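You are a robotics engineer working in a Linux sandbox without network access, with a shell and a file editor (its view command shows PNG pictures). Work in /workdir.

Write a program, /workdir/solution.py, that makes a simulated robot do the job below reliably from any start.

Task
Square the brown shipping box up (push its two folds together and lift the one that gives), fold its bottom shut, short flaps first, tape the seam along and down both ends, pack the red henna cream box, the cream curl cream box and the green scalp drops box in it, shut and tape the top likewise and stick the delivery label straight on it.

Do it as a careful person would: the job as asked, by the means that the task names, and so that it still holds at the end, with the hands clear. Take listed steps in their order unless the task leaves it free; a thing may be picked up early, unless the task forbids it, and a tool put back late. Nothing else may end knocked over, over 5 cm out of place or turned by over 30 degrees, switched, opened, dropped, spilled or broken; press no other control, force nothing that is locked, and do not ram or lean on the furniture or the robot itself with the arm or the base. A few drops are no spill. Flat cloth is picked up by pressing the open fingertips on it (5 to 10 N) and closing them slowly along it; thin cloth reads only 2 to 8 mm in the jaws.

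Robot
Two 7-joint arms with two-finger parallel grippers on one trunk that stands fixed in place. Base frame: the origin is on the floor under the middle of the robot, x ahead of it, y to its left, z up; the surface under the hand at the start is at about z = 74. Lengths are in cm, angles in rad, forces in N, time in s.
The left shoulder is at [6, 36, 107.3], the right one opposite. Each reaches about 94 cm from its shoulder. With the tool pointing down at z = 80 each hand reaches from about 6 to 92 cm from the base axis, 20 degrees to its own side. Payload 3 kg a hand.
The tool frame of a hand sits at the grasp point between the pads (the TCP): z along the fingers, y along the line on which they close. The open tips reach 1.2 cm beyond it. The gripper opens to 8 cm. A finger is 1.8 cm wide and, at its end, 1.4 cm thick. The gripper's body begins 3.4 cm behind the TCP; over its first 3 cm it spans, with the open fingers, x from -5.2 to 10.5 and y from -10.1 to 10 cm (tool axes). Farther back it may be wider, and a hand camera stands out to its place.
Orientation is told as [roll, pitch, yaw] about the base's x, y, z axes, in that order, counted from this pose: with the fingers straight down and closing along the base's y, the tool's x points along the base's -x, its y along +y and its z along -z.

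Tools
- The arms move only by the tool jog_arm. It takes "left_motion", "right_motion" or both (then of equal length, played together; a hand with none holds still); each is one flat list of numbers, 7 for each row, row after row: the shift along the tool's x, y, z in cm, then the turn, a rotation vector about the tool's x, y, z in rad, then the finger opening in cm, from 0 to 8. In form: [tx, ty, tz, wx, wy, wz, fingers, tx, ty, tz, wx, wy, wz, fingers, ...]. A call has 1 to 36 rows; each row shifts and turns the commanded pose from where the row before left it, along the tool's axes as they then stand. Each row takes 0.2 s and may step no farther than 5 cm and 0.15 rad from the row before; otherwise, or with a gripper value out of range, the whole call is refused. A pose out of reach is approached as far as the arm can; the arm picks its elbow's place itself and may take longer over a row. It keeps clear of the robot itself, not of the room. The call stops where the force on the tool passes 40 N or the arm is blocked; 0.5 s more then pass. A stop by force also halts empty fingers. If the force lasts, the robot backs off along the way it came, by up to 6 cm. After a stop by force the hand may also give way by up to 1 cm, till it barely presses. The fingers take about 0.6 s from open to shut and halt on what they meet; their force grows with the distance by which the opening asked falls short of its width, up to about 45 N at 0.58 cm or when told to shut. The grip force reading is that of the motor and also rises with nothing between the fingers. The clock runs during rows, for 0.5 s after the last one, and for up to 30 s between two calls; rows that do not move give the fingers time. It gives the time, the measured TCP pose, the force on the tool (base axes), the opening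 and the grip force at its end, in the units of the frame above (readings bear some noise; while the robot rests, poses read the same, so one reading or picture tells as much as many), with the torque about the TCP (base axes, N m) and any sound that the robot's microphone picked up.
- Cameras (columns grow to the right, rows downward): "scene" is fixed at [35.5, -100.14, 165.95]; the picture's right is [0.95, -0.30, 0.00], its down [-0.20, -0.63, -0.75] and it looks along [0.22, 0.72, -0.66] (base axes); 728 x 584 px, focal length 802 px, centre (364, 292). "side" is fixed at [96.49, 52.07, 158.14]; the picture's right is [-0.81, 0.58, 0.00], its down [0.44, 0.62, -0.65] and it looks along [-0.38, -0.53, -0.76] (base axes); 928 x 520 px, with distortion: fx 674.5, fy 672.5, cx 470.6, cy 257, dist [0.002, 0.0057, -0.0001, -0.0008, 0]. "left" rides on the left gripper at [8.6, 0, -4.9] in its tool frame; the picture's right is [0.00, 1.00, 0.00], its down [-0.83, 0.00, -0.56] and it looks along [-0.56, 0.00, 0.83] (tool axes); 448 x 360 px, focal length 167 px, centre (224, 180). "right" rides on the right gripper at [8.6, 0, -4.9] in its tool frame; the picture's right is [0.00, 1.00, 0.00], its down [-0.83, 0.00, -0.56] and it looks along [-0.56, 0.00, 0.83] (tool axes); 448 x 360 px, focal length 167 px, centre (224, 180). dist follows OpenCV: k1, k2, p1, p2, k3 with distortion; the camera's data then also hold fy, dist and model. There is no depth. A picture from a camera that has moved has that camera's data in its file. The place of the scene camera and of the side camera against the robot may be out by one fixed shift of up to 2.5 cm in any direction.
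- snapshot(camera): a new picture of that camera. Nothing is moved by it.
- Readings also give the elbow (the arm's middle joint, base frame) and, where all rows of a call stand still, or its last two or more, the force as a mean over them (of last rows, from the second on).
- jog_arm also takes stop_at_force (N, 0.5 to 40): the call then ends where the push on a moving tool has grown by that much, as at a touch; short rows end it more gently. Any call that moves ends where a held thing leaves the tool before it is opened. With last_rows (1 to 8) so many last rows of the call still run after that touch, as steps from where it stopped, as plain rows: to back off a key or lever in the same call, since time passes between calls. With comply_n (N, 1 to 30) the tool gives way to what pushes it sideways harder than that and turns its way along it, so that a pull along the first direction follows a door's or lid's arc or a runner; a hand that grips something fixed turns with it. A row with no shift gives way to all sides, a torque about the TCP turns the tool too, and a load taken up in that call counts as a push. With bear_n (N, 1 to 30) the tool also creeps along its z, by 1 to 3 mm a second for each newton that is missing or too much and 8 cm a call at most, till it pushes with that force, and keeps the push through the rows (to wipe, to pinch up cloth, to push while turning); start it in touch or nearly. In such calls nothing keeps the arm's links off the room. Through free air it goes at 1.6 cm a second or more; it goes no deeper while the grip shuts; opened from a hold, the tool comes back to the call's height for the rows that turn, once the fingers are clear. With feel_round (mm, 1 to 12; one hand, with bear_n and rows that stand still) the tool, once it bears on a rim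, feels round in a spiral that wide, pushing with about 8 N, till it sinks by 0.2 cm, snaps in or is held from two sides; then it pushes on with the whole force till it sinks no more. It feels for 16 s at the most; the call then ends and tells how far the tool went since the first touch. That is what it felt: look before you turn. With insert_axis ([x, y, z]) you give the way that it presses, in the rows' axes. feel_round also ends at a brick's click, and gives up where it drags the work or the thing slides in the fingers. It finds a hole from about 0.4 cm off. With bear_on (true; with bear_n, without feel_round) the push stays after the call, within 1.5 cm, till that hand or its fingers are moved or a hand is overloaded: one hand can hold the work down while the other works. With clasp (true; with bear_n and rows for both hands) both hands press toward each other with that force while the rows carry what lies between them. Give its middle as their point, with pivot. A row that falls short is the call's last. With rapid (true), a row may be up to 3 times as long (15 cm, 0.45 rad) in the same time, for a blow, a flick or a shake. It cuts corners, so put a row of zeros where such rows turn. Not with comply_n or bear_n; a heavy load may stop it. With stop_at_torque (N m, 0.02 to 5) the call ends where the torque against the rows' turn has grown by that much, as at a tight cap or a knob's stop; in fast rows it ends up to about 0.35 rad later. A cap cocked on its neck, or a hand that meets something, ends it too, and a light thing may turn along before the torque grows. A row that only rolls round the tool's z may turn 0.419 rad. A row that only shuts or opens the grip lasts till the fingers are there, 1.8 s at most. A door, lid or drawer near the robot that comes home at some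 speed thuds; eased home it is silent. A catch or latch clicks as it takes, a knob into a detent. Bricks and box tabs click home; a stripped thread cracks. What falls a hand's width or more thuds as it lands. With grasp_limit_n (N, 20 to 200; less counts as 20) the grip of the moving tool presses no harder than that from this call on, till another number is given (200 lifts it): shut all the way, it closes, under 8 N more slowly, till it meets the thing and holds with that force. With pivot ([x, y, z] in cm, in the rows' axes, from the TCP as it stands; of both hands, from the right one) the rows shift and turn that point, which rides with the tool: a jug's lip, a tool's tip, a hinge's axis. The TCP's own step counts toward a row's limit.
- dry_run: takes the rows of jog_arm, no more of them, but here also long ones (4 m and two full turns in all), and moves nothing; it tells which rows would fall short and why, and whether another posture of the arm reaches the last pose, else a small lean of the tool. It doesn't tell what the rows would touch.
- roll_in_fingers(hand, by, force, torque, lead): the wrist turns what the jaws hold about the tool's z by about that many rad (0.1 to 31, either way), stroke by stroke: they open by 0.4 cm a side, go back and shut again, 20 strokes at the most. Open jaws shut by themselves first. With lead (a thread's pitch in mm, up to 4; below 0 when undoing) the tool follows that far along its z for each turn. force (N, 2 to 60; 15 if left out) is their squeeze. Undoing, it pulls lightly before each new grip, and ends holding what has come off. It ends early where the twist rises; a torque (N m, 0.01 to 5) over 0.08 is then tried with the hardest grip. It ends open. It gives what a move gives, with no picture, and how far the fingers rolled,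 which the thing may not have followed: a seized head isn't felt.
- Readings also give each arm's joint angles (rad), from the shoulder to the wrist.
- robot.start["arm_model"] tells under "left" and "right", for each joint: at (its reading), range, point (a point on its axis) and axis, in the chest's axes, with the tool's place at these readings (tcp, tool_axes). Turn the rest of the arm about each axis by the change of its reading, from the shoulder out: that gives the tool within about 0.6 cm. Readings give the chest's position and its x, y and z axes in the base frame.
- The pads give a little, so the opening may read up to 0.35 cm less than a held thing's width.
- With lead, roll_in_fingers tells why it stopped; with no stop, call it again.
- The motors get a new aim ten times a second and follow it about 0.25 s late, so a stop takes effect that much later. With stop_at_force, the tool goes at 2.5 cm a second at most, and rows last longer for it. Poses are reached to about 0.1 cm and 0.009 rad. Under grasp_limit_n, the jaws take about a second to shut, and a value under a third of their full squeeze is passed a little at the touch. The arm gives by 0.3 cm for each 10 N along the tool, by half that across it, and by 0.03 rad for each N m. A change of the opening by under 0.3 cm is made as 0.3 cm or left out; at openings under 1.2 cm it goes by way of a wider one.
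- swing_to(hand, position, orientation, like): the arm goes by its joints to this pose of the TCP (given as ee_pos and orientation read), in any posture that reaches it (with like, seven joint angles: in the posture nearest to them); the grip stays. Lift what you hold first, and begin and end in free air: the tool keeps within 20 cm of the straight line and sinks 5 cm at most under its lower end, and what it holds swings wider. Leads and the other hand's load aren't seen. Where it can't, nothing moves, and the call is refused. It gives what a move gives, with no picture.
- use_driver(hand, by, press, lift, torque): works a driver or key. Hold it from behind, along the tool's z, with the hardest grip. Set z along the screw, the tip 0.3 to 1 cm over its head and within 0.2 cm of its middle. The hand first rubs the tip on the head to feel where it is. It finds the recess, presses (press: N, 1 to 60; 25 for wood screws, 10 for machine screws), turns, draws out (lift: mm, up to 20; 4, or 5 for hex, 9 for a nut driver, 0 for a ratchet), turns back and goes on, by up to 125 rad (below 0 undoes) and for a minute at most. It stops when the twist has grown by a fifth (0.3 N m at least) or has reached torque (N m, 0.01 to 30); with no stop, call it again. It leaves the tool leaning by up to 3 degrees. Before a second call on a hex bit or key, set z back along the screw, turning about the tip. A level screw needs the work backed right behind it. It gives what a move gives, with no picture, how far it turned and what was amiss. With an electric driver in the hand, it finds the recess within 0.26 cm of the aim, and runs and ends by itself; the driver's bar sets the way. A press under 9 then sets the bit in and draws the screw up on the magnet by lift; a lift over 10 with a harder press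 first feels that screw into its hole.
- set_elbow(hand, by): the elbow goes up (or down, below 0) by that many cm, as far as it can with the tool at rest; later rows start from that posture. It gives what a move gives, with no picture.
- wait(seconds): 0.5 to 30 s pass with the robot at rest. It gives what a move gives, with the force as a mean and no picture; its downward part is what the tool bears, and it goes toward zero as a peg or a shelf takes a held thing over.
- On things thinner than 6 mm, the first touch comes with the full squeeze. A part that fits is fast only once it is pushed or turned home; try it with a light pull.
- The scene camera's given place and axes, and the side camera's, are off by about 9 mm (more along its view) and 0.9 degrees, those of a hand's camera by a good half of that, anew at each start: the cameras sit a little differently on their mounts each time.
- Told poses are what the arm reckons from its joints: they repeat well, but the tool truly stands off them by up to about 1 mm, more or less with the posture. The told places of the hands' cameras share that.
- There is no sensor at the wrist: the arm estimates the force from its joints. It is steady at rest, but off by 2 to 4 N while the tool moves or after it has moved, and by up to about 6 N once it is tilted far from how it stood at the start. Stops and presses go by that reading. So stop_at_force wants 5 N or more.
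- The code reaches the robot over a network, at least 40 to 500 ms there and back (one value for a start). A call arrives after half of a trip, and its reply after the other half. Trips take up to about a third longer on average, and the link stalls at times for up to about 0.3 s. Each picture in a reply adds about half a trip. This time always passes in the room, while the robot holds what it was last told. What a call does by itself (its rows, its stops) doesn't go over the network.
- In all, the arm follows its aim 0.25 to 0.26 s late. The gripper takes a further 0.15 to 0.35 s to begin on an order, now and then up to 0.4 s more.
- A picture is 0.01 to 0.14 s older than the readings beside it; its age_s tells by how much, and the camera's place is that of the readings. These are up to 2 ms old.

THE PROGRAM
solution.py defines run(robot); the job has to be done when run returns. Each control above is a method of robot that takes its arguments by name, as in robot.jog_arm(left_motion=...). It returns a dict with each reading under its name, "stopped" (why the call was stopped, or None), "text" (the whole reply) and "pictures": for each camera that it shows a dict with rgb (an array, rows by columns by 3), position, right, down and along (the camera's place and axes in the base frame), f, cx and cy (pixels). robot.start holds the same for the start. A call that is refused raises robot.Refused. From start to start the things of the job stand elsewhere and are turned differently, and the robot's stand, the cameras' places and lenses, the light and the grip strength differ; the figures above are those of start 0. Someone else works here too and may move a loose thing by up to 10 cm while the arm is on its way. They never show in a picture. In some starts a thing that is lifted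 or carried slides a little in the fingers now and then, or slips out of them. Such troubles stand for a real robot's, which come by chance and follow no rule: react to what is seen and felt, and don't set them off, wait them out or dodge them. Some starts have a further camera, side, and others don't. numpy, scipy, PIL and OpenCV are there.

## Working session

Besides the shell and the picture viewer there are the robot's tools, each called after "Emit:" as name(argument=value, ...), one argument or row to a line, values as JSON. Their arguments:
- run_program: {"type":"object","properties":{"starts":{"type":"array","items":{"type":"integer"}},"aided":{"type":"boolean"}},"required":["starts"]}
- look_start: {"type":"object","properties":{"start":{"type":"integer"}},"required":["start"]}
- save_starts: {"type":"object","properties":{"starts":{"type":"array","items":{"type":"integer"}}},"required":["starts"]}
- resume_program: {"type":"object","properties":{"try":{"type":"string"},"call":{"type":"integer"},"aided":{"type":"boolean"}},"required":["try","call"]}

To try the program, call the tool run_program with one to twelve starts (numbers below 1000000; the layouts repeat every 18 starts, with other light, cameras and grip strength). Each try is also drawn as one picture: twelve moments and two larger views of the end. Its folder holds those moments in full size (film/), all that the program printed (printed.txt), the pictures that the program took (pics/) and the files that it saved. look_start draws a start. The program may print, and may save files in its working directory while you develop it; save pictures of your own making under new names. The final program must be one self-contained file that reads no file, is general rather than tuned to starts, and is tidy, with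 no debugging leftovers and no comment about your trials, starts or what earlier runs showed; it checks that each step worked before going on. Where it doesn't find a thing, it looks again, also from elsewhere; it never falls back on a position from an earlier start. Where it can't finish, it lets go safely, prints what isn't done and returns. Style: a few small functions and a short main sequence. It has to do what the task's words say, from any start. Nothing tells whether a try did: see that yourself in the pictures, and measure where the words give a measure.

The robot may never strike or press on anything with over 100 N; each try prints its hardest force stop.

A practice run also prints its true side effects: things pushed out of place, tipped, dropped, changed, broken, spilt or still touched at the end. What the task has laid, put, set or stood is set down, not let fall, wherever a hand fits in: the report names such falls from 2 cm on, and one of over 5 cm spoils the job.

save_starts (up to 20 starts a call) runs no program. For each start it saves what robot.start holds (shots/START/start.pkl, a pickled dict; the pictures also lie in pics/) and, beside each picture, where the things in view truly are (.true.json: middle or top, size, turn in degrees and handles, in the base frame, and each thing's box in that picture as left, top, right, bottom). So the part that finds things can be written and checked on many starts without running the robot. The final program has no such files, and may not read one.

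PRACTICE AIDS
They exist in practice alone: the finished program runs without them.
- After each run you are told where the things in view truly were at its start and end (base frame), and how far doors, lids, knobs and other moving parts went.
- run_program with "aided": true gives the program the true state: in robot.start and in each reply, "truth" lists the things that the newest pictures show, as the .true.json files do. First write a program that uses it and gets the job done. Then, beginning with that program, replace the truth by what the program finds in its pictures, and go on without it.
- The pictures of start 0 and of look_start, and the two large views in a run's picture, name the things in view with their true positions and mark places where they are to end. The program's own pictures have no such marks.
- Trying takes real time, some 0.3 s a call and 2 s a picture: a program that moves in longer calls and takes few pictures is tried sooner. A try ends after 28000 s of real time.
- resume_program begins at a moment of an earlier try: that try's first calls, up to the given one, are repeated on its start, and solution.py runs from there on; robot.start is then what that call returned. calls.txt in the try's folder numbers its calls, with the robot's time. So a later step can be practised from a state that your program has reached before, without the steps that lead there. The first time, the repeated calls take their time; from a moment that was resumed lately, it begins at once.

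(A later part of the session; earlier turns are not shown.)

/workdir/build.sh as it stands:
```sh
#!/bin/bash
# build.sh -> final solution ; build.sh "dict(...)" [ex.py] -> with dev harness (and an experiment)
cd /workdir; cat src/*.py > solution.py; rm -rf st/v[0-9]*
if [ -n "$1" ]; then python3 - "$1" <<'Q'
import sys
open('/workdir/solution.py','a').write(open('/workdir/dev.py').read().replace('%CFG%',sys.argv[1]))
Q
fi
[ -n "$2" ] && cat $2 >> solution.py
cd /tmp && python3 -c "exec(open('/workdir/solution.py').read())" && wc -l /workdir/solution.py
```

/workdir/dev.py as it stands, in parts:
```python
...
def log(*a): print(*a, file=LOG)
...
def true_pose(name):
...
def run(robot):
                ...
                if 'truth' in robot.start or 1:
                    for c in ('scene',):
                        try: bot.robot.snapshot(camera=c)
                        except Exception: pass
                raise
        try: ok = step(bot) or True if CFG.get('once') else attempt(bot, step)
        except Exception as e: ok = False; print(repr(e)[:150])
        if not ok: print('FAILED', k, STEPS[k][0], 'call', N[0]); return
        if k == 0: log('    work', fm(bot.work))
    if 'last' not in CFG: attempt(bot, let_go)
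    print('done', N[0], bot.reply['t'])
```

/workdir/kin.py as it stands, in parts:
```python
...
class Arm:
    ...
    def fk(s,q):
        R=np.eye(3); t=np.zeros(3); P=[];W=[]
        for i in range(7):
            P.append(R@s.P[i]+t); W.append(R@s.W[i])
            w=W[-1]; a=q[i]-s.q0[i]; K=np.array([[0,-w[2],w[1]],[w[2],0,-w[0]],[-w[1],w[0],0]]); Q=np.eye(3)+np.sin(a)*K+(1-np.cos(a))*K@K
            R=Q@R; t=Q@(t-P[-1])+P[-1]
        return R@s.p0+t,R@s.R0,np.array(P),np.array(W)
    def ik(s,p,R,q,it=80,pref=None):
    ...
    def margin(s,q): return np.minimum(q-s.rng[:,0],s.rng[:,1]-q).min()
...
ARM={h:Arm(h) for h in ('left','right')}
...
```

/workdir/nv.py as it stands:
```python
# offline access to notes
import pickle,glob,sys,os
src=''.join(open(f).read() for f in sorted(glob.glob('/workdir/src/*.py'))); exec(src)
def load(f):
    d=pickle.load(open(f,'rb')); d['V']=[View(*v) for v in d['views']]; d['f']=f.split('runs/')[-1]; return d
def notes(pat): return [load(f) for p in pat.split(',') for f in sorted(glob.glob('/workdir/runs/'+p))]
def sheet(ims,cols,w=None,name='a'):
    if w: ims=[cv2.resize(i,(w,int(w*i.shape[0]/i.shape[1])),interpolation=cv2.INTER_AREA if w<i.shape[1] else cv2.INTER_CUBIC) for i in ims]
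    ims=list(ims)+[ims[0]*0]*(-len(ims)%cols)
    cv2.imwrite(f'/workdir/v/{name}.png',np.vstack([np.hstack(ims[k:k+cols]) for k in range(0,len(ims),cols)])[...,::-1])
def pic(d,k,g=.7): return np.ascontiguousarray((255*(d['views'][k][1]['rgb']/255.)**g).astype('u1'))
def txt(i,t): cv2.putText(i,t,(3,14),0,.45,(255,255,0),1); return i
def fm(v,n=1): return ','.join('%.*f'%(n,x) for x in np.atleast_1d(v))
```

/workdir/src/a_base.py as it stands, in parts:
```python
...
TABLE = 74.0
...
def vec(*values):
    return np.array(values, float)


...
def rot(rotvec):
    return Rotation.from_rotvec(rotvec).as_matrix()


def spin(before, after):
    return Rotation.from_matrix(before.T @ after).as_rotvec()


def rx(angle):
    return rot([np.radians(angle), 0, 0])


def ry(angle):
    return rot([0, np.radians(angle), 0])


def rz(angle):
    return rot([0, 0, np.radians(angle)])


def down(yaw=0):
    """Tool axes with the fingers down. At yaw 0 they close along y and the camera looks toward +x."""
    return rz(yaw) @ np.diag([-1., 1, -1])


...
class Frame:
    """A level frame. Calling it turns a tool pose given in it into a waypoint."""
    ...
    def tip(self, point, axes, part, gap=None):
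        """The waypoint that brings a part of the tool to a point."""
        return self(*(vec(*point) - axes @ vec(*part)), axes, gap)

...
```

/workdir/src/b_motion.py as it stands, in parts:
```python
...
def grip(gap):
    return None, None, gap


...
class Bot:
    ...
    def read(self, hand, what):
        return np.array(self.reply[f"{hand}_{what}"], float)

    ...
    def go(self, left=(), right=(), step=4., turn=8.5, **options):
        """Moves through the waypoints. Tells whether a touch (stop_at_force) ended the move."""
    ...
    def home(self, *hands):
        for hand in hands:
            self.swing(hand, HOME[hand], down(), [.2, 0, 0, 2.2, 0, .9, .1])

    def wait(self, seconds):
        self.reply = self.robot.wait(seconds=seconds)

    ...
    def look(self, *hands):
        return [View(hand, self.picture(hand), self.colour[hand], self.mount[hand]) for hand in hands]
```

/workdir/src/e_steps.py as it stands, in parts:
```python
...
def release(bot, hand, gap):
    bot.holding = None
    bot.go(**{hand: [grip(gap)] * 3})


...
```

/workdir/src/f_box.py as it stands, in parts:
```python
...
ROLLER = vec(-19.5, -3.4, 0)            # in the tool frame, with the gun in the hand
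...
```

```bash
cd /workdir; cat > t.py <<'E'
import kin
exec(open('nv.py').read())
a=kin.ARM['right']; print(a.rng.round(2).tolist())
def track(q,route):
    out=[]; p,A=a.fk(q)[:2]
    for P,B in route:
        w=spin(A,B); m=9
        for t in np.linspace(0,1,12)[1:]:
            q,e=a.ik(p+t*(P-p),A@rot(t*w),q,25,pref=q*.9+.1*a.rng.mean(1)); m=min(m,a.margin(q))
        p,A=P,B; out.append('   %s m%.2f e%.1f'%(fm(q),m,e))
    return out
box=Frame(53,-14,30,92.65)
for name,G,yaw0 in (('A',np.eye(3),0),('B+',rz(180)@ry(17),180),('B-',rz(180)@ry(17),-180)):
  for gun in ((62,-62,0),):
    print(name,gun)
    def W(p,A): return p,A@G
    def roll_(x,z,lean,y=0): return W(*box.tip((x,y,z),ry(-lean-90)@rx(-90),ROLLER)[:2])
    q=np.array([.2,0,0,2.2,0,.9,.1]); g=vec(*gun[:2],76.9)
    pre=[(vec(55,-55,104),down(yaw0*k)) for k in (0,.33,.66)]
    route=pre+[W(g,down(gun[2])),W(vec(58,-52,104),down()),roll_(0,0,15,-24),roll_(12.1,-4.4,0),roll_(0,1.4,8),roll_(-12.5,-4.4,60),roll_(-19,3,20)]
    print('\n'.join(track(q,route)[3:])); print((down()@G)[:,2].round(2))
E
python3 t.py; grep -h "grip_force\|force" start0/*.json 2>/dev/null | head -3; cat runs/063_start13/calls.txt | sed -n 130,136p | cut -c1-200
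```

```text
[[-2.86, 2.86], [-1.73, 1.73], [-2.86, 2.86], [0.1, 3.04], [-2.86, 2.86], [-0.58, 3.12], [-3.65, 2.08]]
A (62, -62, 0)
   -0.3,0.7,-0.1,1.9,0.2,0.5,-0.6 m0.84 e0.0
   -0.1,0.0,-0.2,2.1,0.0,1.0,-0.3 m0.90 e0.0
   -0.4,0.7,0.1,1.3,1.1,2.3,0.7 m0.81 e0.0
   -0.1,0.8,0.3,1.4,1.2,1.8,1.0 m0.87 e0.0
   -0.2,0.3,0.2,1.9,1.2,1.9,0.7 m1.01 e0.0
   -0.3,-0.0,-0.1,2.7,0.8,1.9,-0.7 m0.36 e0.0
   -0.2,-0.3,-0.1,2.5,1.0,2.1,0.4 m0.37 e0.0
[ 0.  0. -1.]
B+ (62, -62, 0)
   -0.8,0.7,0.3,2.1,-0.3,0.1,-3.5 m0.19 e0.0
   -0.8,-0.1,0.5,2.3,0.2,0.6,-3.6 m0.01 e0.0
   -0.6,0.6,0.3,1.4,0.8,2.0,-2.5 m0.14 e0.0
   -0.2,0.7,0.5,1.4,0.9,1.6,-2.0 m1.03 e0.0
   -0.3,0.2,0.4,2.0,1.1,1.7,-2.3 m1.07 e0.0
   -0.1,-0.3,-0.3,2.9,0.8,1.7,-3.6 m0.00 e4.0
   0.1,-0.5,-0.3,2.6,0.9,1.8,-2.6 m0.03 e0.0
[ 0.29  0.   -0.96]
B- (62, -62, 0)
   -0.1,0.7,-0.2,2.0,1.0,0.3,1.9 m0.13 e0.0
   1.3,0.8,-1.8,2.3,1.1,1.1,2.1 m0.00 e1.1
   0.4,0.9,-1.2,1.4,1.6,2.6,2.1 m0.00 e76.0
   0.7,0.8,-0.8,1.4,1.6,2.1,2.1 m0.00 e101.7
   1.3,0.7,-1.5,1.9,1.6,2.3,2.1 m0.00 e85.7
   1.2,1.5,-1.7,2.6,0.9,3.0,1.5 m0.00 e0.0
   1.1,1.7,-1.8,2.3,-0.6,3.1,0.6 m0.00 e0.0
[ 0.29  0.   -0.96]
130 230.8 s jog_arm
131 232.8 s jog_arm
132 234.5 s jog_arm
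133 234.6 s snapshot
134 236.2 s jog_arm
135 236.3 s snapshot
136 236.4 s snapshot
```

```bash
cd /workdir; python3 - <<'E'
import cv2,numpy as np,glob
fs=[glob.glob('runs/063_start13/pics/%s'%p)[0] for p in ('17[0]_right.png','172_right.png')] if glob.glob('runs/063_start13/pics/170_right.png') else []
print(fs, sorted(glob.glob('runs/063_start13/pics/*'))[-30:][::2])
E
```

```text
[] ['runs/063_start13/pics/271_left.json', 'runs/063_start13/pics/272_right.json', 'runs/063_start13/pics/274_left.json', 'runs/063_start13/pics/275_right.json', 'runs/063_start13/pics/277_left.json', 'runs/063_start13/pics/278_right.json', 'runs/063_start13/pics/280_left.json', 'runs/063_start13/pics/281_right.json', 'runs/063_start13/pics/284_left.json', 'runs/063_start13/pics/285_right.json', 'runs/063_start13/pics/291_right.json', 'runs/063_start13/pics/293_right.json', 'runs/063_start13/pics/297_right.json', 'runs/063_start13/pics/299_right.json', 'runs/063_start13/pics/300_scene.json']
```

```bash
cd /workdir; cat > ex.py <<'E'
def ex5(bot):
    bot.home("left", "right")
    for dx, z, pitch, gap in [(1.5, 2.9, 0, 4), (2.3, 2.9, 0, 3.6), (0, 1.6, 0, 4), (.7, 1.6, 0, 4), (0, 1.5, 5, 4), (0, 1.6, 10, 4), (2.3, 3.4, 0, 3.6)]:
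        bot.go(right=[(vec(*bot.place["gun"][:2], 96), down(bot.place["gun"][2]), gap)])
        g = Frame(*true_pose("gun"), TABLE); A = ry(-pitch) @ down()
        bot.go(right=[g(dx, 0, 8, A, gap)]); bot.wait(.5)
        F0, T0 = bot.read("right", "force"), bot.read("right", "ft_torque")
        hit = bot.go(right=[g(dx, 0, z)], stop_at_force=6)
        z1 = bot.read("right", "ee_pos")[2] - TABLE
        bot.go(right=[grip(0)] * 3, grasp_limit_n=200); bot.holding = "gun"
        gf = bot.read("right", "grip_force"); bot.look("right")
        bot.go(right=[g(dx, 0, 12)], step=2.5); bot.wait(1); t1 = TRUTH["red tape gun"]["tilt"]
        F, T = bot.read("right", "force") - F0, bot.read("right", "ft_torque") - T0
        bot.go(right=[g(dx, 0, 20), g(dx, 0, 12), g(dx, 0, 20), g(dx, 0, 12)], step=4); bot.look("right")
        log("RES", dx, z, pitch, "hit", hit, "z %.2f" % z1, "grip", gf, "tilt", t1, TRUTH["red tape gun"]["tilt"], "F", fm(F), "T", fm(T, 2))
        bot.go(right=[g(dx, 0, z1 + 1)], step=1); bot.go(right=[g(dx, 0, z1)], stop_at_force=10); release(bot, "right", gap)
        bot.go(right=[g(dx, 0, 15)])
EX[5] = ex5
E
./build.sh "dict(last=5,once=1)" ex.py; grep "==" runs/063_start13/log.txt
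```

```text
1345 /workdir/solution.py
== 0 finding the things call 0 t 0
== 1 making room call 15 t 14
== 2 squaring up call 55 t 88
== 3 standing the box call 76 t 129
== 4 folding the bottom call 88 t 156
== 5 taping the bottom call 110 t 198
```

Emit:
resume_program(
  try="063_start13",
  call=110,
  aided=true,
)

```text
start 13: the program ran to its end; ended at 339 s after 94 calls; force stops 0; side effects: none; picture: runs/064_start13/film.png
truly, at the start (base frame, cm): brown shipping box middle [59.2, -21.8, 74.2], turned -1.0 degrees; red henna cream box middle [48.0, 1.5, 75.8], turned 91.0 degrees; brown shipping box inside top [59.1, -26.3, 82.8], turned -1.0 degrees; cream curl cream box middle [72.3, 10.1, 75.9], turned -93.0 degrees; green scalp drops box middle [49.9, 19.4, 75.8], turned -23.0 degrees; delivery label middle [68.7, -0.5, 81.5], turned -88.0 degrees; brown shipping box left wall middle [55.7, -21.8, 74.9], turned to 2.0 degrees (shut 90.0, open 0.0); brown shipping box left bottom flap middle [55.6, -30.8, 74.9], turned to 0.0 degrees (shut 90.0, open 0.0); brown shipping box front bottom flap middle [59.1, -31.2, 74.2], turned to 0.0 degrees (shut 90.0, open 0.0); brown shipping box left top flap middle [55.8, -12.8, 74.9], turned to 0.0 degrees (shut 90.0, open 0.0); brown shipping box front top flap middle [59.3, -12.5, 74.2], turned to 0.0 degrees (shut 90.0, open 0.0); brown shipping box back wall middle [76.2, -22.0, 75.2], turned to 178.0 degrees (shut 90.0, open 0.0); brown shipping box back bottom flap middle [76.1, -31.4, 75.2], turned to 0.0 degrees (shut 90.0, open 0.0); brown shipping box back top flap middle [76.3, -12.7, 75.2], turned to 0.0 degrees (shut 90.0, open 0.0); label feeder middle [71.3, -0.4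, 77.7], turned -88.0 degrees; brown shipping box right bottom flap middle [79.6, -31.1, 74.5], turned to -0.0 degrees (shut 90.0, open 0.0)
truly, at the end (base frame, cm): brown shipping box middle [42.3, -27.5, 87.6], turned -27.0 degrees; red henna cream box middle [60.9, 18.9, 75.8], turned -30.0 degrees; brown shipping box inside top [46.2, -19.8, 92.1], turned -27.0 degrees; cream curl cream box middle [72.3, 10.1, 75.9], turned -93.0 degrees; green scalp drops box middle [49.9, 19.4, 75.8], turned -23.0 degrees; delivery label middle [68.7, -0.5, 81.5], turned -88.0 degrees; red tape gun middle [73.7, -64.8, 76.9], turned 6.0 degrees; brown shipping box right wall middle [57.4, -25.6, 87.6], turned to 87.7 degrees (shut 90.0, open 0.0); brown shipping box right top flap middle [57.4, -25.6, 78.7], turned to -0.0 degrees (shut 90.0, open 0.0); brown shipping box back bottom flap middle [49.3, -15.3, 95.6], turned to 48.1 degrees (shut 90.0, open 0.0); brown shipping box back wall middle [50.8, -12.4, 87.6], turned to 92.3 degrees (shut 90.0, open 0.0); brown shipping box right bottom flap middle [53.6, -23.5, 91.6], turned to 99.0 degrees (shut 90.0, open 0.0)
truly, parts that move: brown shipping box left wall turns from 90 (shut) to 0 (open) degrees: 2 at the start, 2 to 97.4 on the way, 87.7 at the end; brown shipping box left bottom flap turns from 90 (shut) to 0 (open) degrees: 0 at the start, 0 to 146.4 on the way, 99.4 at the end; brown shipping box front bottom flap turns from 90 (shut) to 0 (open) degrees: 0 at the start, -4.7 to 87.6 on the way, 48.9 at the end; brown shipping box left top flap turns from 90 (shut) to 0 (open) degrees: 0 at the start, 0 to 0 on the way, 0 at the end; brown shipping box front top flap turns from 90 (shut) to 0 (open)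 degrees: 0 at the start, -0.1 to 1.1 on the way, 0.5 at the end; brown shipping box back wall turns from 90 (shut) to 0 (open) degrees: 178 at the start, 82.6 to 178 on the way, 92.3 at the end; brown shipping box back bottom flap turns from 90 (shut) to 0 (open) degrees: 0 at the start, -6.2 to 86.5 on the way, 48.1 at the end; brown shipping box back top flap turns from 90 (shut) to 0 (open) degrees: 0 at the start, 0 to 1.5 on the way, 1.5 at the end
step 5 call 203 Trouble('the gun slipped out of the hand')
FAILED 5 taping the bottom call 204
```

```bash
cd /workdir; grep -E "RES|XX" runs/064_start13/log.txt
```

```text
RES 1.5 2.9 0 hit False z 2.93 grip 22.4 tilt 19 19 F -1.0,-0.8,-4.1 T 0.05,0.14,0.12
RES 2.3 2.9 0 hit False z 2.88 grip 22.0 tilt 0 18 F 0.1,-0.6,-3.7 T 0.04,0.05,-0.10
RES 0 1.6 0 hit False z 1.59 grip 21.9 tilt 14 14 F -2.0,-1.9,-3.0 T 0.05,0.19,-0.04
RES 0.7 1.6 0 hit False z 1.64 grip 22.4 tilt 11 11 F 1.1,-0.4,-2.1 T -0.02,0.50,-0.10
RES 0 1.5 5 hit False z 1.55 grip 21.4 tilt 8 8 F 0.5,1.1,-2.7 T -0.08,0.45,-0.11
RES 0 1.6 10 hit False z 1.56 grip 22.3 tilt 3 3 F 2.2,-1.7,-4.2 T 0.07,0.62,-0.03
XX go:161 <- ex5:1339 Trouble('the gun slipped out of the hand')
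```

```bash
cd /workdir
sed -i "s/g{R\[h + '_finger_gap'\]:.1f}\"/g{R[h + '_finger_gap']:.1f}\" + (f\"\/{R[h + '_grip_force']:.0f}\" if R[h + '_grip_force'] > 3 else '')/" dev.py
cat > ex.py <<'E'
def ex0(bot):
    for lim in (None, 200, 20, 60, 200):
        k = dict(grasp_limit_n=lim) if lim else {}
        bot.go([grip(0)] * 3, [grip(0)] * 3, **k); a = bot.read("left", "grip_force"), bot.read("right", "grip_force"); bot.wait(2)
        print(lim, *a, bot.read("left", "grip_force"), bot.read("right", "grip_force"), end="; ")
        bot.go([grip(4)] * 3, [grip(4)] * 3)
EX[0] = ex0
E
./build.sh "dict(last=0,once=1)" ex.py; sed -i "s/if k == 0: log('    work', fm(bot.work))/if k == 0 and bot.work is not None: log('    work', fm(bot.work))/" dev.py solution.py
```

```text
1334 /workdir/solution.py
```

Emit:
run_program(
  starts=[13,12,2],
  aided=true,
)

```text
start 13: the program ran to its end; ended at 31 s after 15 calls; force stops 0; side effects: none; picture: runs/065_start13/film.png
truly, at the start (base frame, cm): brown shipping box middle [59.2, -21.8, 74.2], turned -1.0 degrees; red henna cream box middle [48.0, 1.5, 75.8], turned 91.0 degrees; brown shipping box inside top [59.1, -26.3, 82.8], turned -1.0 degrees; cream curl cream box middle [72.3, 10.1, 75.9], turned -93.0 degrees; green scalp drops box middle [49.9, 19.4, 75.8], turned -23.0 degrees; delivery label middle [68.7, -0.5, 81.5], turned -88.0 degrees; brown shipping box left wall middle [55.7, -21.8, 74.9], turned to 2.0 degrees (shut 90.0, open 0.0); brown shipping box left bottom flap middle [55.6, -30.8, 74.9], turned to 0.0 degrees (shut 90.0, open 0.0); brown shipping box front bottom flap middle [59.1, -31.2, 74.2], turned to 0.0 degrees (shut 90.0, open 0.0); brown shipping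 box left top flap middle [55.8, -12.8, 74.9], turned to 0.0 degrees (shut 90.0, open 0.0); brown shipping box front top flap middle [59.3, -12.5, 74.2], turned to 0.0 degrees (shut 90.0, open 0.0); brown shipping box back wall middle [76.2, -22.0, 75.2], turned to 178.0 degrees (shut 90.0, open 0.0); brown shipping box back bottom flap middle [76.1, -31.4, 75.2], turned to 0.0 degrees (shut 90.0, open 0.0); brown shipping box back top flap middle [76.3, -12.7, 75.2], turned to 0.0 degrees (shut 90.0, open 0.0); label feeder middle [71.3, -0.4, 77.7], turned -88.0 degrees; brown shipping box right bottom flap middle [79.6, -31.1, 74.5], turned to -0.0 degrees (shut 90.0, open 0.0)
truly, at the end (base frame, cm): brown shipping box middle [59.2, -21.8, 74.2], turned -1.0 degrees; red henna cream box middle [48.0, 1.5, 75.8], turned 91.0 degrees; brown shipping box inside top [59.1, -26.3, 82.8], turned -1.0 degrees; cream curl cream box middle [72.3, 10.1, 75.9], turned -93.0 degrees; green scalp drops box middle [49.9, 19.4, 75.8], turned -23.0 degrees; delivery label middle [68.7, -0.5, 81.5], turned -88.0 degrees; brown shipping box left wall middle [55.7, -21.8, 74.9], turned to 2.0 degrees (shut 90.0, open 0.0); brown shipping box left bottom flap middle [55.6, -30.8, 74.9], turned to 0.0 degrees (shut 90.0, open 0.0); brown shipping box front bottom flap middle [59.1, -31.2, 74.2], turned to 0.0 degrees (shut 90.0, open 0.0); brown shipping box left top flap middle [55.8, -12.8, 74.9], turned to 0.0 degrees (shut 90.0, open 0.0); brown shipping box front top flap middle [59.3, -12.5, 74.2], turned to 0.0 degrees (shut 90.0, open 0.0); brown shipping box back wall middle [76.2, -22.0, 75.2], turned to 178.0 degrees (shut 90.0, open 0.0); brown shipping box back bottom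 flap middle [76.1, -31.4, 75.2], turned to 0.0 degrees (shut 90.0, open 0.0); brown shipping box back top flap middle [76.3, -12.7, 75.2], turned to 0.0 degrees (shut 90.0, open 0.0); label feeder middle [71.3, -0.4, 77.7], turned -88.0 degrees; brown shipping box right bottom flap middle [79.6, -31.1, 74.5], turned to -0.0 degrees (shut 90.0, open 0.0)
truly, parts that move: brown shipping box left wall turns from 90 (shut) to 0 (open) degrees: 2 at the start, 2 to 2 on the way, 2 at the end; brown shipping box left bottom flap turns from 90 (shut) to 0 (open) degrees: 0 at the start, 0 to 0 on the way, 0 at the end; brown shipping box front bottom flap turns from 90 (shut) to 0 (open) degrees: 0 at the start, 0 to 0 on the way, 0 at the end; brown shipping box left top flap turns from 90 (shut) to 0 (open) degrees: 0 at the start, 0 to 0 on the way, 0 at the end; brown shipping box front top flap turns from 90 (shut) to 0 (open) degrees: 0 at the start, 0 to 0 on the way, 0 at the end; brown shipping box back wall turns from 90 (shut) to 0 (open) degrees: 178 at the start, 178 to 178 on the way, 178 at the end; brown shipping box back bottom flap turns from 90 (shut) to 0 (open) degrees: 0 at the start, 0 to 0 on the way, 0 at the end; brown shipping box back top flap turns from 90 (shut) to 0 (open) degrees: 0 at the start, 0 to 0 on the way, 0 at the end
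None 15.4 17.7 16.1 17.0; 200 17.4 17.7 17.4 17.4; 20 17.2 17.4 17.5 17.5; 60 17.3 17.5 17.2 17.3; 200 17.0 17.4 17.3 17.2; done 15 30.6

start 12: the program ran to its end; ended at 36 s after 15 calls; force stops 0; side effects: none; picture: runs/065_start12/film.png
truly, at the start (base frame, cm): brown shipping box middle [54.1, -9.5, 74.2], turned -71.0 degrees; red henna cream box middle [65.4, 13.2, 75.8], turned -95.0 degrees; brown shipping box inside top [49.9, -10.9, 82.8], turned -71.0 degrees; cream curl cream box middle [37.2, 13.4, 75.9], turned -18.0 degrees; green scalp drops box middle [67.4, 26.5, 75.8], turned 94.0 degrees; delivery label middle [79.1, 12.4, 81.5], turned -90.0 degrees; brown shipping box left bottom flap middle [44.4, -9.1, 74.9], turned to 0.0 degrees (shut 90.0, open 0.0); brown shipping box front bottom flap middle [45.2, -12.6, 74.2], turned to 0.0 degrees (shut 90.0, open 0.0); brown shipping box left wall middle [52.9, -6.1, 74.9], turned to 2.0 degrees (shut 90.0, open 0.0); brown shipping box back bottom flap middle [50.9, -28.6, 75.2], turned to 0.0 degrees (shut 90.0, open 0.0); brown shipping box back wall middle [59.7, -25.5, 75.2], turned to 178.0 degrees (shut 90.0, open 0.0); brown shipping box left top flap middle [61.4, -3.2, 74.9], turned to 0.0 degrees (shut 90.0, open 0.0); brown shipping box front top flap middle [62.9, -6.4, 74.2], turned to 0.0 degrees (shut 90.0, open 0.0); brown shipping box right bottom flap middle [52.4, -31.8, 74.5], turned to -0.0 degrees (shut 90.0, open 0.0); brown shipping box right wall middle [60.9, -28.8, 74.5], turned to 2.0 degrees (shut 90.0, open 0.0); brown shipping box back top flap middle [68.6, -22.4, 75.2], turned to 0.0 degrees (shut 90.0, open 0.0)
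truly, at the end (base frame, cm): brown shipping box middle [54.1, -9.5, 74.2], turned -71.0 degrees; red henna cream box middle [65.4, 13.2, 75.8], turned -95.0 degrees; brown shipping box inside top [49.9, -10.9, 82.8], turned -71.0 degrees; cream curl cream box middle [37.2, 13.4, 75.9], turned -18.0 degrees; green scalp drops box middle [67.4, 26.5, 75.8], turned 94.0 degrees; delivery label middle [79.1, 12.4, 81.5], turned -90.0 degrees; brown shipping box left bottom flap middle [44.4, -9.1, 74.9], turned to 0.0 degrees (shut 90.0, open 0.0); brown shipping box front bottom flap middle [45.2, -12.6, 74.2], turned to 0.0 degrees (shut 90.0, open 0.0); brown shipping box left wall middle [52.9, -6.1, 74.9], turned to 2.0 degrees (shut 90.0, open 0.0); brown shipping box back bottom flap middle [50.9, -28.6, 75.2], turned to 0.0 degrees (shut 90.0, open 0.0); brown shipping box back wall middle [59.7, -25.5, 75.2], turned to 178.0 degrees (shut 90.0, open 0.0); brown shipping box left top flap middle [61.4, -3.2, 74.9], turned to 0.0 degrees (shut 90.0, open 0.0); brown shipping box front top flap middle [62.9, -6.4, 74.2], turned to 0.0 degrees (shut 90.0, open 0.0); brown shipping box right bottom flap middle [52.4, -31.8, 74.5], turned to -0.0 degrees (shut 90.0, open 0.0); brown shipping box right wall middle [60.9, -28.8, 74.5], turned to 2.0 degrees (shut 90.0, open 0.0); brown shipping box back top flap middle [68.6, -22.4, 75.2], turned to 0.0 degrees (shut 90.0, open 0.0)
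truly, parts that move: brown shipping box left bottom flap turns from 90 (shut) to 0 (open) degrees: 0 at the start, 0 to 0 on the way, 0 at the end; brown shipping box front bottom flap turns from 90 (shut) to 0 (open) degrees: 0 at the start, 0 to 0 on the way, 0 at the end; brown shipping box left wall turns from 90 (shut) to 0 (open) degrees: 2 at the start, 2 to 2 on the way, 2 at the end; brown shipping box back bottom flap turns from 90 (shut) to 0 (open) degrees: 0 at the start, 0 to 0 on the way, 0 at the end; brown shipping box back wall turns from 90 (shut) to 0 (open) degrees: 178 at the start, 178 to 178 on the way, 178 at the end; brown shipping box left top flap turns from 90 (shut) to 0 (open) degrees: 0 at the start, 0 to 0 on the way, 0 at the end; brown shipping box front top flap turns from 90 (shut) to 0 (open) degrees: 0 at the start, 0 to 0 on the way, 0 at the end; brown shipping box right bottom flap turns from 90 (shut) to 0 (open) degrees: -0 at the start, -0 to -0 on the way, -0 at the end
None 24.9 24.8 25.4 24.7; 200 26.6 26.5 27.0 26.4; 20 2.6 18.7 2.0 18.5; 60 27.0 26.3 26.3 26.8; 200 26.7 26.7 26.5 26.2; done 15 35.7

start 2: the program ran to its end; ended at 32 s after 15 calls; force stops 0; side effects: none; picture: runs/065_start2/film.png
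truly, at the start (base frame, cm): brown shipping box middle [70.6, -16.3, 74.2], turned -79.0 degrees; red henna cream box middle [55.9, 2.2, 75.8], turned -84.0 degrees; brown shipping box inside top [66.2, -17.2, 82.8], turned -79.0 degrees; cream curl cream box middle [44.5, 21.7, 75.9], turned -123.0 degrees; green scalp drops box middle [70.7, 22.1, 75.8], turned 92.0 degrees; delivery label middle [80.2, 10.6, 81.5], turned -77.0 degrees; brown shipping box left bottom flap middle [61.1, -14.6, 74.9], turned to 0.0 degrees (shut 90.0, open 0.0); brown shipping box front bottom flap middle [61.4, -18.1, 74.2], turned to 0.0 degrees (shut 90.0, open 0.0); brown shipping box left wall middle [69.9, -12.9, 74.9], turned to 2.0 degrees (shut 90.0, open 0.0); brown shipping box back bottom flap middle [64.5, -34.8, 75.2], turned to 0.0 degrees (shut 90.0, open 0.0); brown shipping box back wall middle [73.8, -33.0, 75.2], turned to 178.0 degrees (shut 90.0, open 0.0); brown shipping box left top flap middle [78.7, -11.2, 74.9], turned to 0.0 degrees (shut 90.0, open 0.0); brown shipping box front top flap middle [79.8, -14.6, 74.2], turned to 0.0 degrees (shut 90.0, open 0.0); brown shipping box right bottom flap middle [65.6, -38.1, 74.5], turned to -0.0 degrees (shut 90.0, open 0.0); brown shipping box right wall middle [74.4, -36.5, 74.5], turned to 2.0 degrees (shut 90.0, open 0.0); brown shipping box back top flap middle [83.0, -31.2, 75.2], turned to 0.0 degrees (shut 90.0, open 0.0)
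truly, at the end (base frame, cm): brown shipping box middle [70.6, -16.3, 74.2], turned -79.0 degrees; red henna cream box middle [55.9, 2.2, 75.8], turned -84.0 degrees; brown shipping box inside top [66.2, -17.2, 82.8], turned -79.0 degrees; cream curl cream box middle [44.5, 21.7, 75.9], turned -123.0 degrees; green scalp drops box middle [70.7, 22.1, 75.8], turned 92.0 degrees; delivery label middle [80.2, 10.6, 81.5], turned -77.0 degrees; brown shipping box left bottom flap middle [61.1, -14.6, 74.9], turned to 0.0 degrees (shut 90.0, open 0.0); brown shipping box front bottom flap middle [61.4, -18.1, 74.2], turned to 0.0 degrees (shut 90.0, open 0.0); brown shipping box left wall middle [69.9, -12.9, 74.9], turned to 2.0 degrees (shut 90.0, open 0.0); brown shipping box back bottom flap middle [64.5, -34.8, 75.2], turned to 0.0 degrees (shut 90.0, open 0.0); brown shipping box back wall middle [73.8, -33.0, 75.2], turned to 178.0 degrees (shut 90.0, open 0.0); brown shipping box left top flap middle [78.7, -11.2, 74.9], turned to 0.0 degrees (shut 90.0, open 0.0); brown shipping box front top flap middle [79.8, -14.6, 74.2], turned to 0.0 degrees (shut 90.0, open 0.0); brown shipping box right bottom flap middle [65.6, -38.1, 74.5], turned to -0.0 degrees (shut 90.0, open 0.0); brown shipping box right wall middle [74.4, -36.5, 74.5], turned to 2.0 degrees (shut 90.0, open 0.0); brown shipping box back top flap middle [83.0, -31.2, 75.2], turned to 0.0 degrees (shut 90.0, open 0.0)
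truly, parts that move: brown shipping box left bottom flap turns from 90 (shut) to 0 (open) degrees: 0 at the start, 0 to 0 on the way, 0 at the end; brown shipping box front bottom flap turns from 90 (shut) to 0 (open) degrees: 0 at the start, 0 to 0 on the way, 0 at the end; brown shipping box left wall turns from 90 (shut) to 0 (open) degrees: 2 at the start, 2 to 2 on the way, 2 at the end; brown shipping box back bottom flap turns from 90 (shut) to 0 (open) degrees: 0 at the start, 0 to 0 on the way, 0 at the end; brown shipping box back wall turns from 90 (shut) to 0 (open) degrees: 178 at the start, 178 to 178 on the way, 178 at the end; brown shipping box left top flap turns from 90 (shut) to 0 (open) degrees: 0 at the start, 0 to 0 on the way, 0 at the end; brown shipping box front top flap turns from 90 (shut) to 0 (open) degrees: 0 at the start, 0 to 0 on the way, 0 at the end; brown shipping box right bottom flap turns from 90 (shut) to 0 (open) degrees: -0 at the start, -0 to -0 on the way, -0 at the end
None 32.2 32.3 32.5 32.8; 200 32.6 32.4 32.6 32.3; 20 0.1 0.1 0.1 0.0; 60 32.7 33.0 32.8 32.4; 200 32.3 32.3 32.6 32.4; done 15 32.2
```

```bash
cd /workdir; ls; wc -l src/*.py
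```

```text
__pycache__
bak
bc.py
boxlib.py
bt.py
build.sh
crop.py
dev.py
dry.py
e1.py
ex.py
ik1.py
kin.py
lay.py
lg.sh
mk.sh
nv.py
pics
pipe.py
pl.py
runs
shots
show.py
solution.py
src
st
start0
sv.py
t.py
util.py
v
vt.py
xlib.py
   96 src/a_base.py
  109 src/b_motion.py
  244 src/c_vision.py
  137 src/d_plan.py
  266 src/e_steps.py
  306 src/f_box.py
   49 src/g_main.py
 1207 total
```

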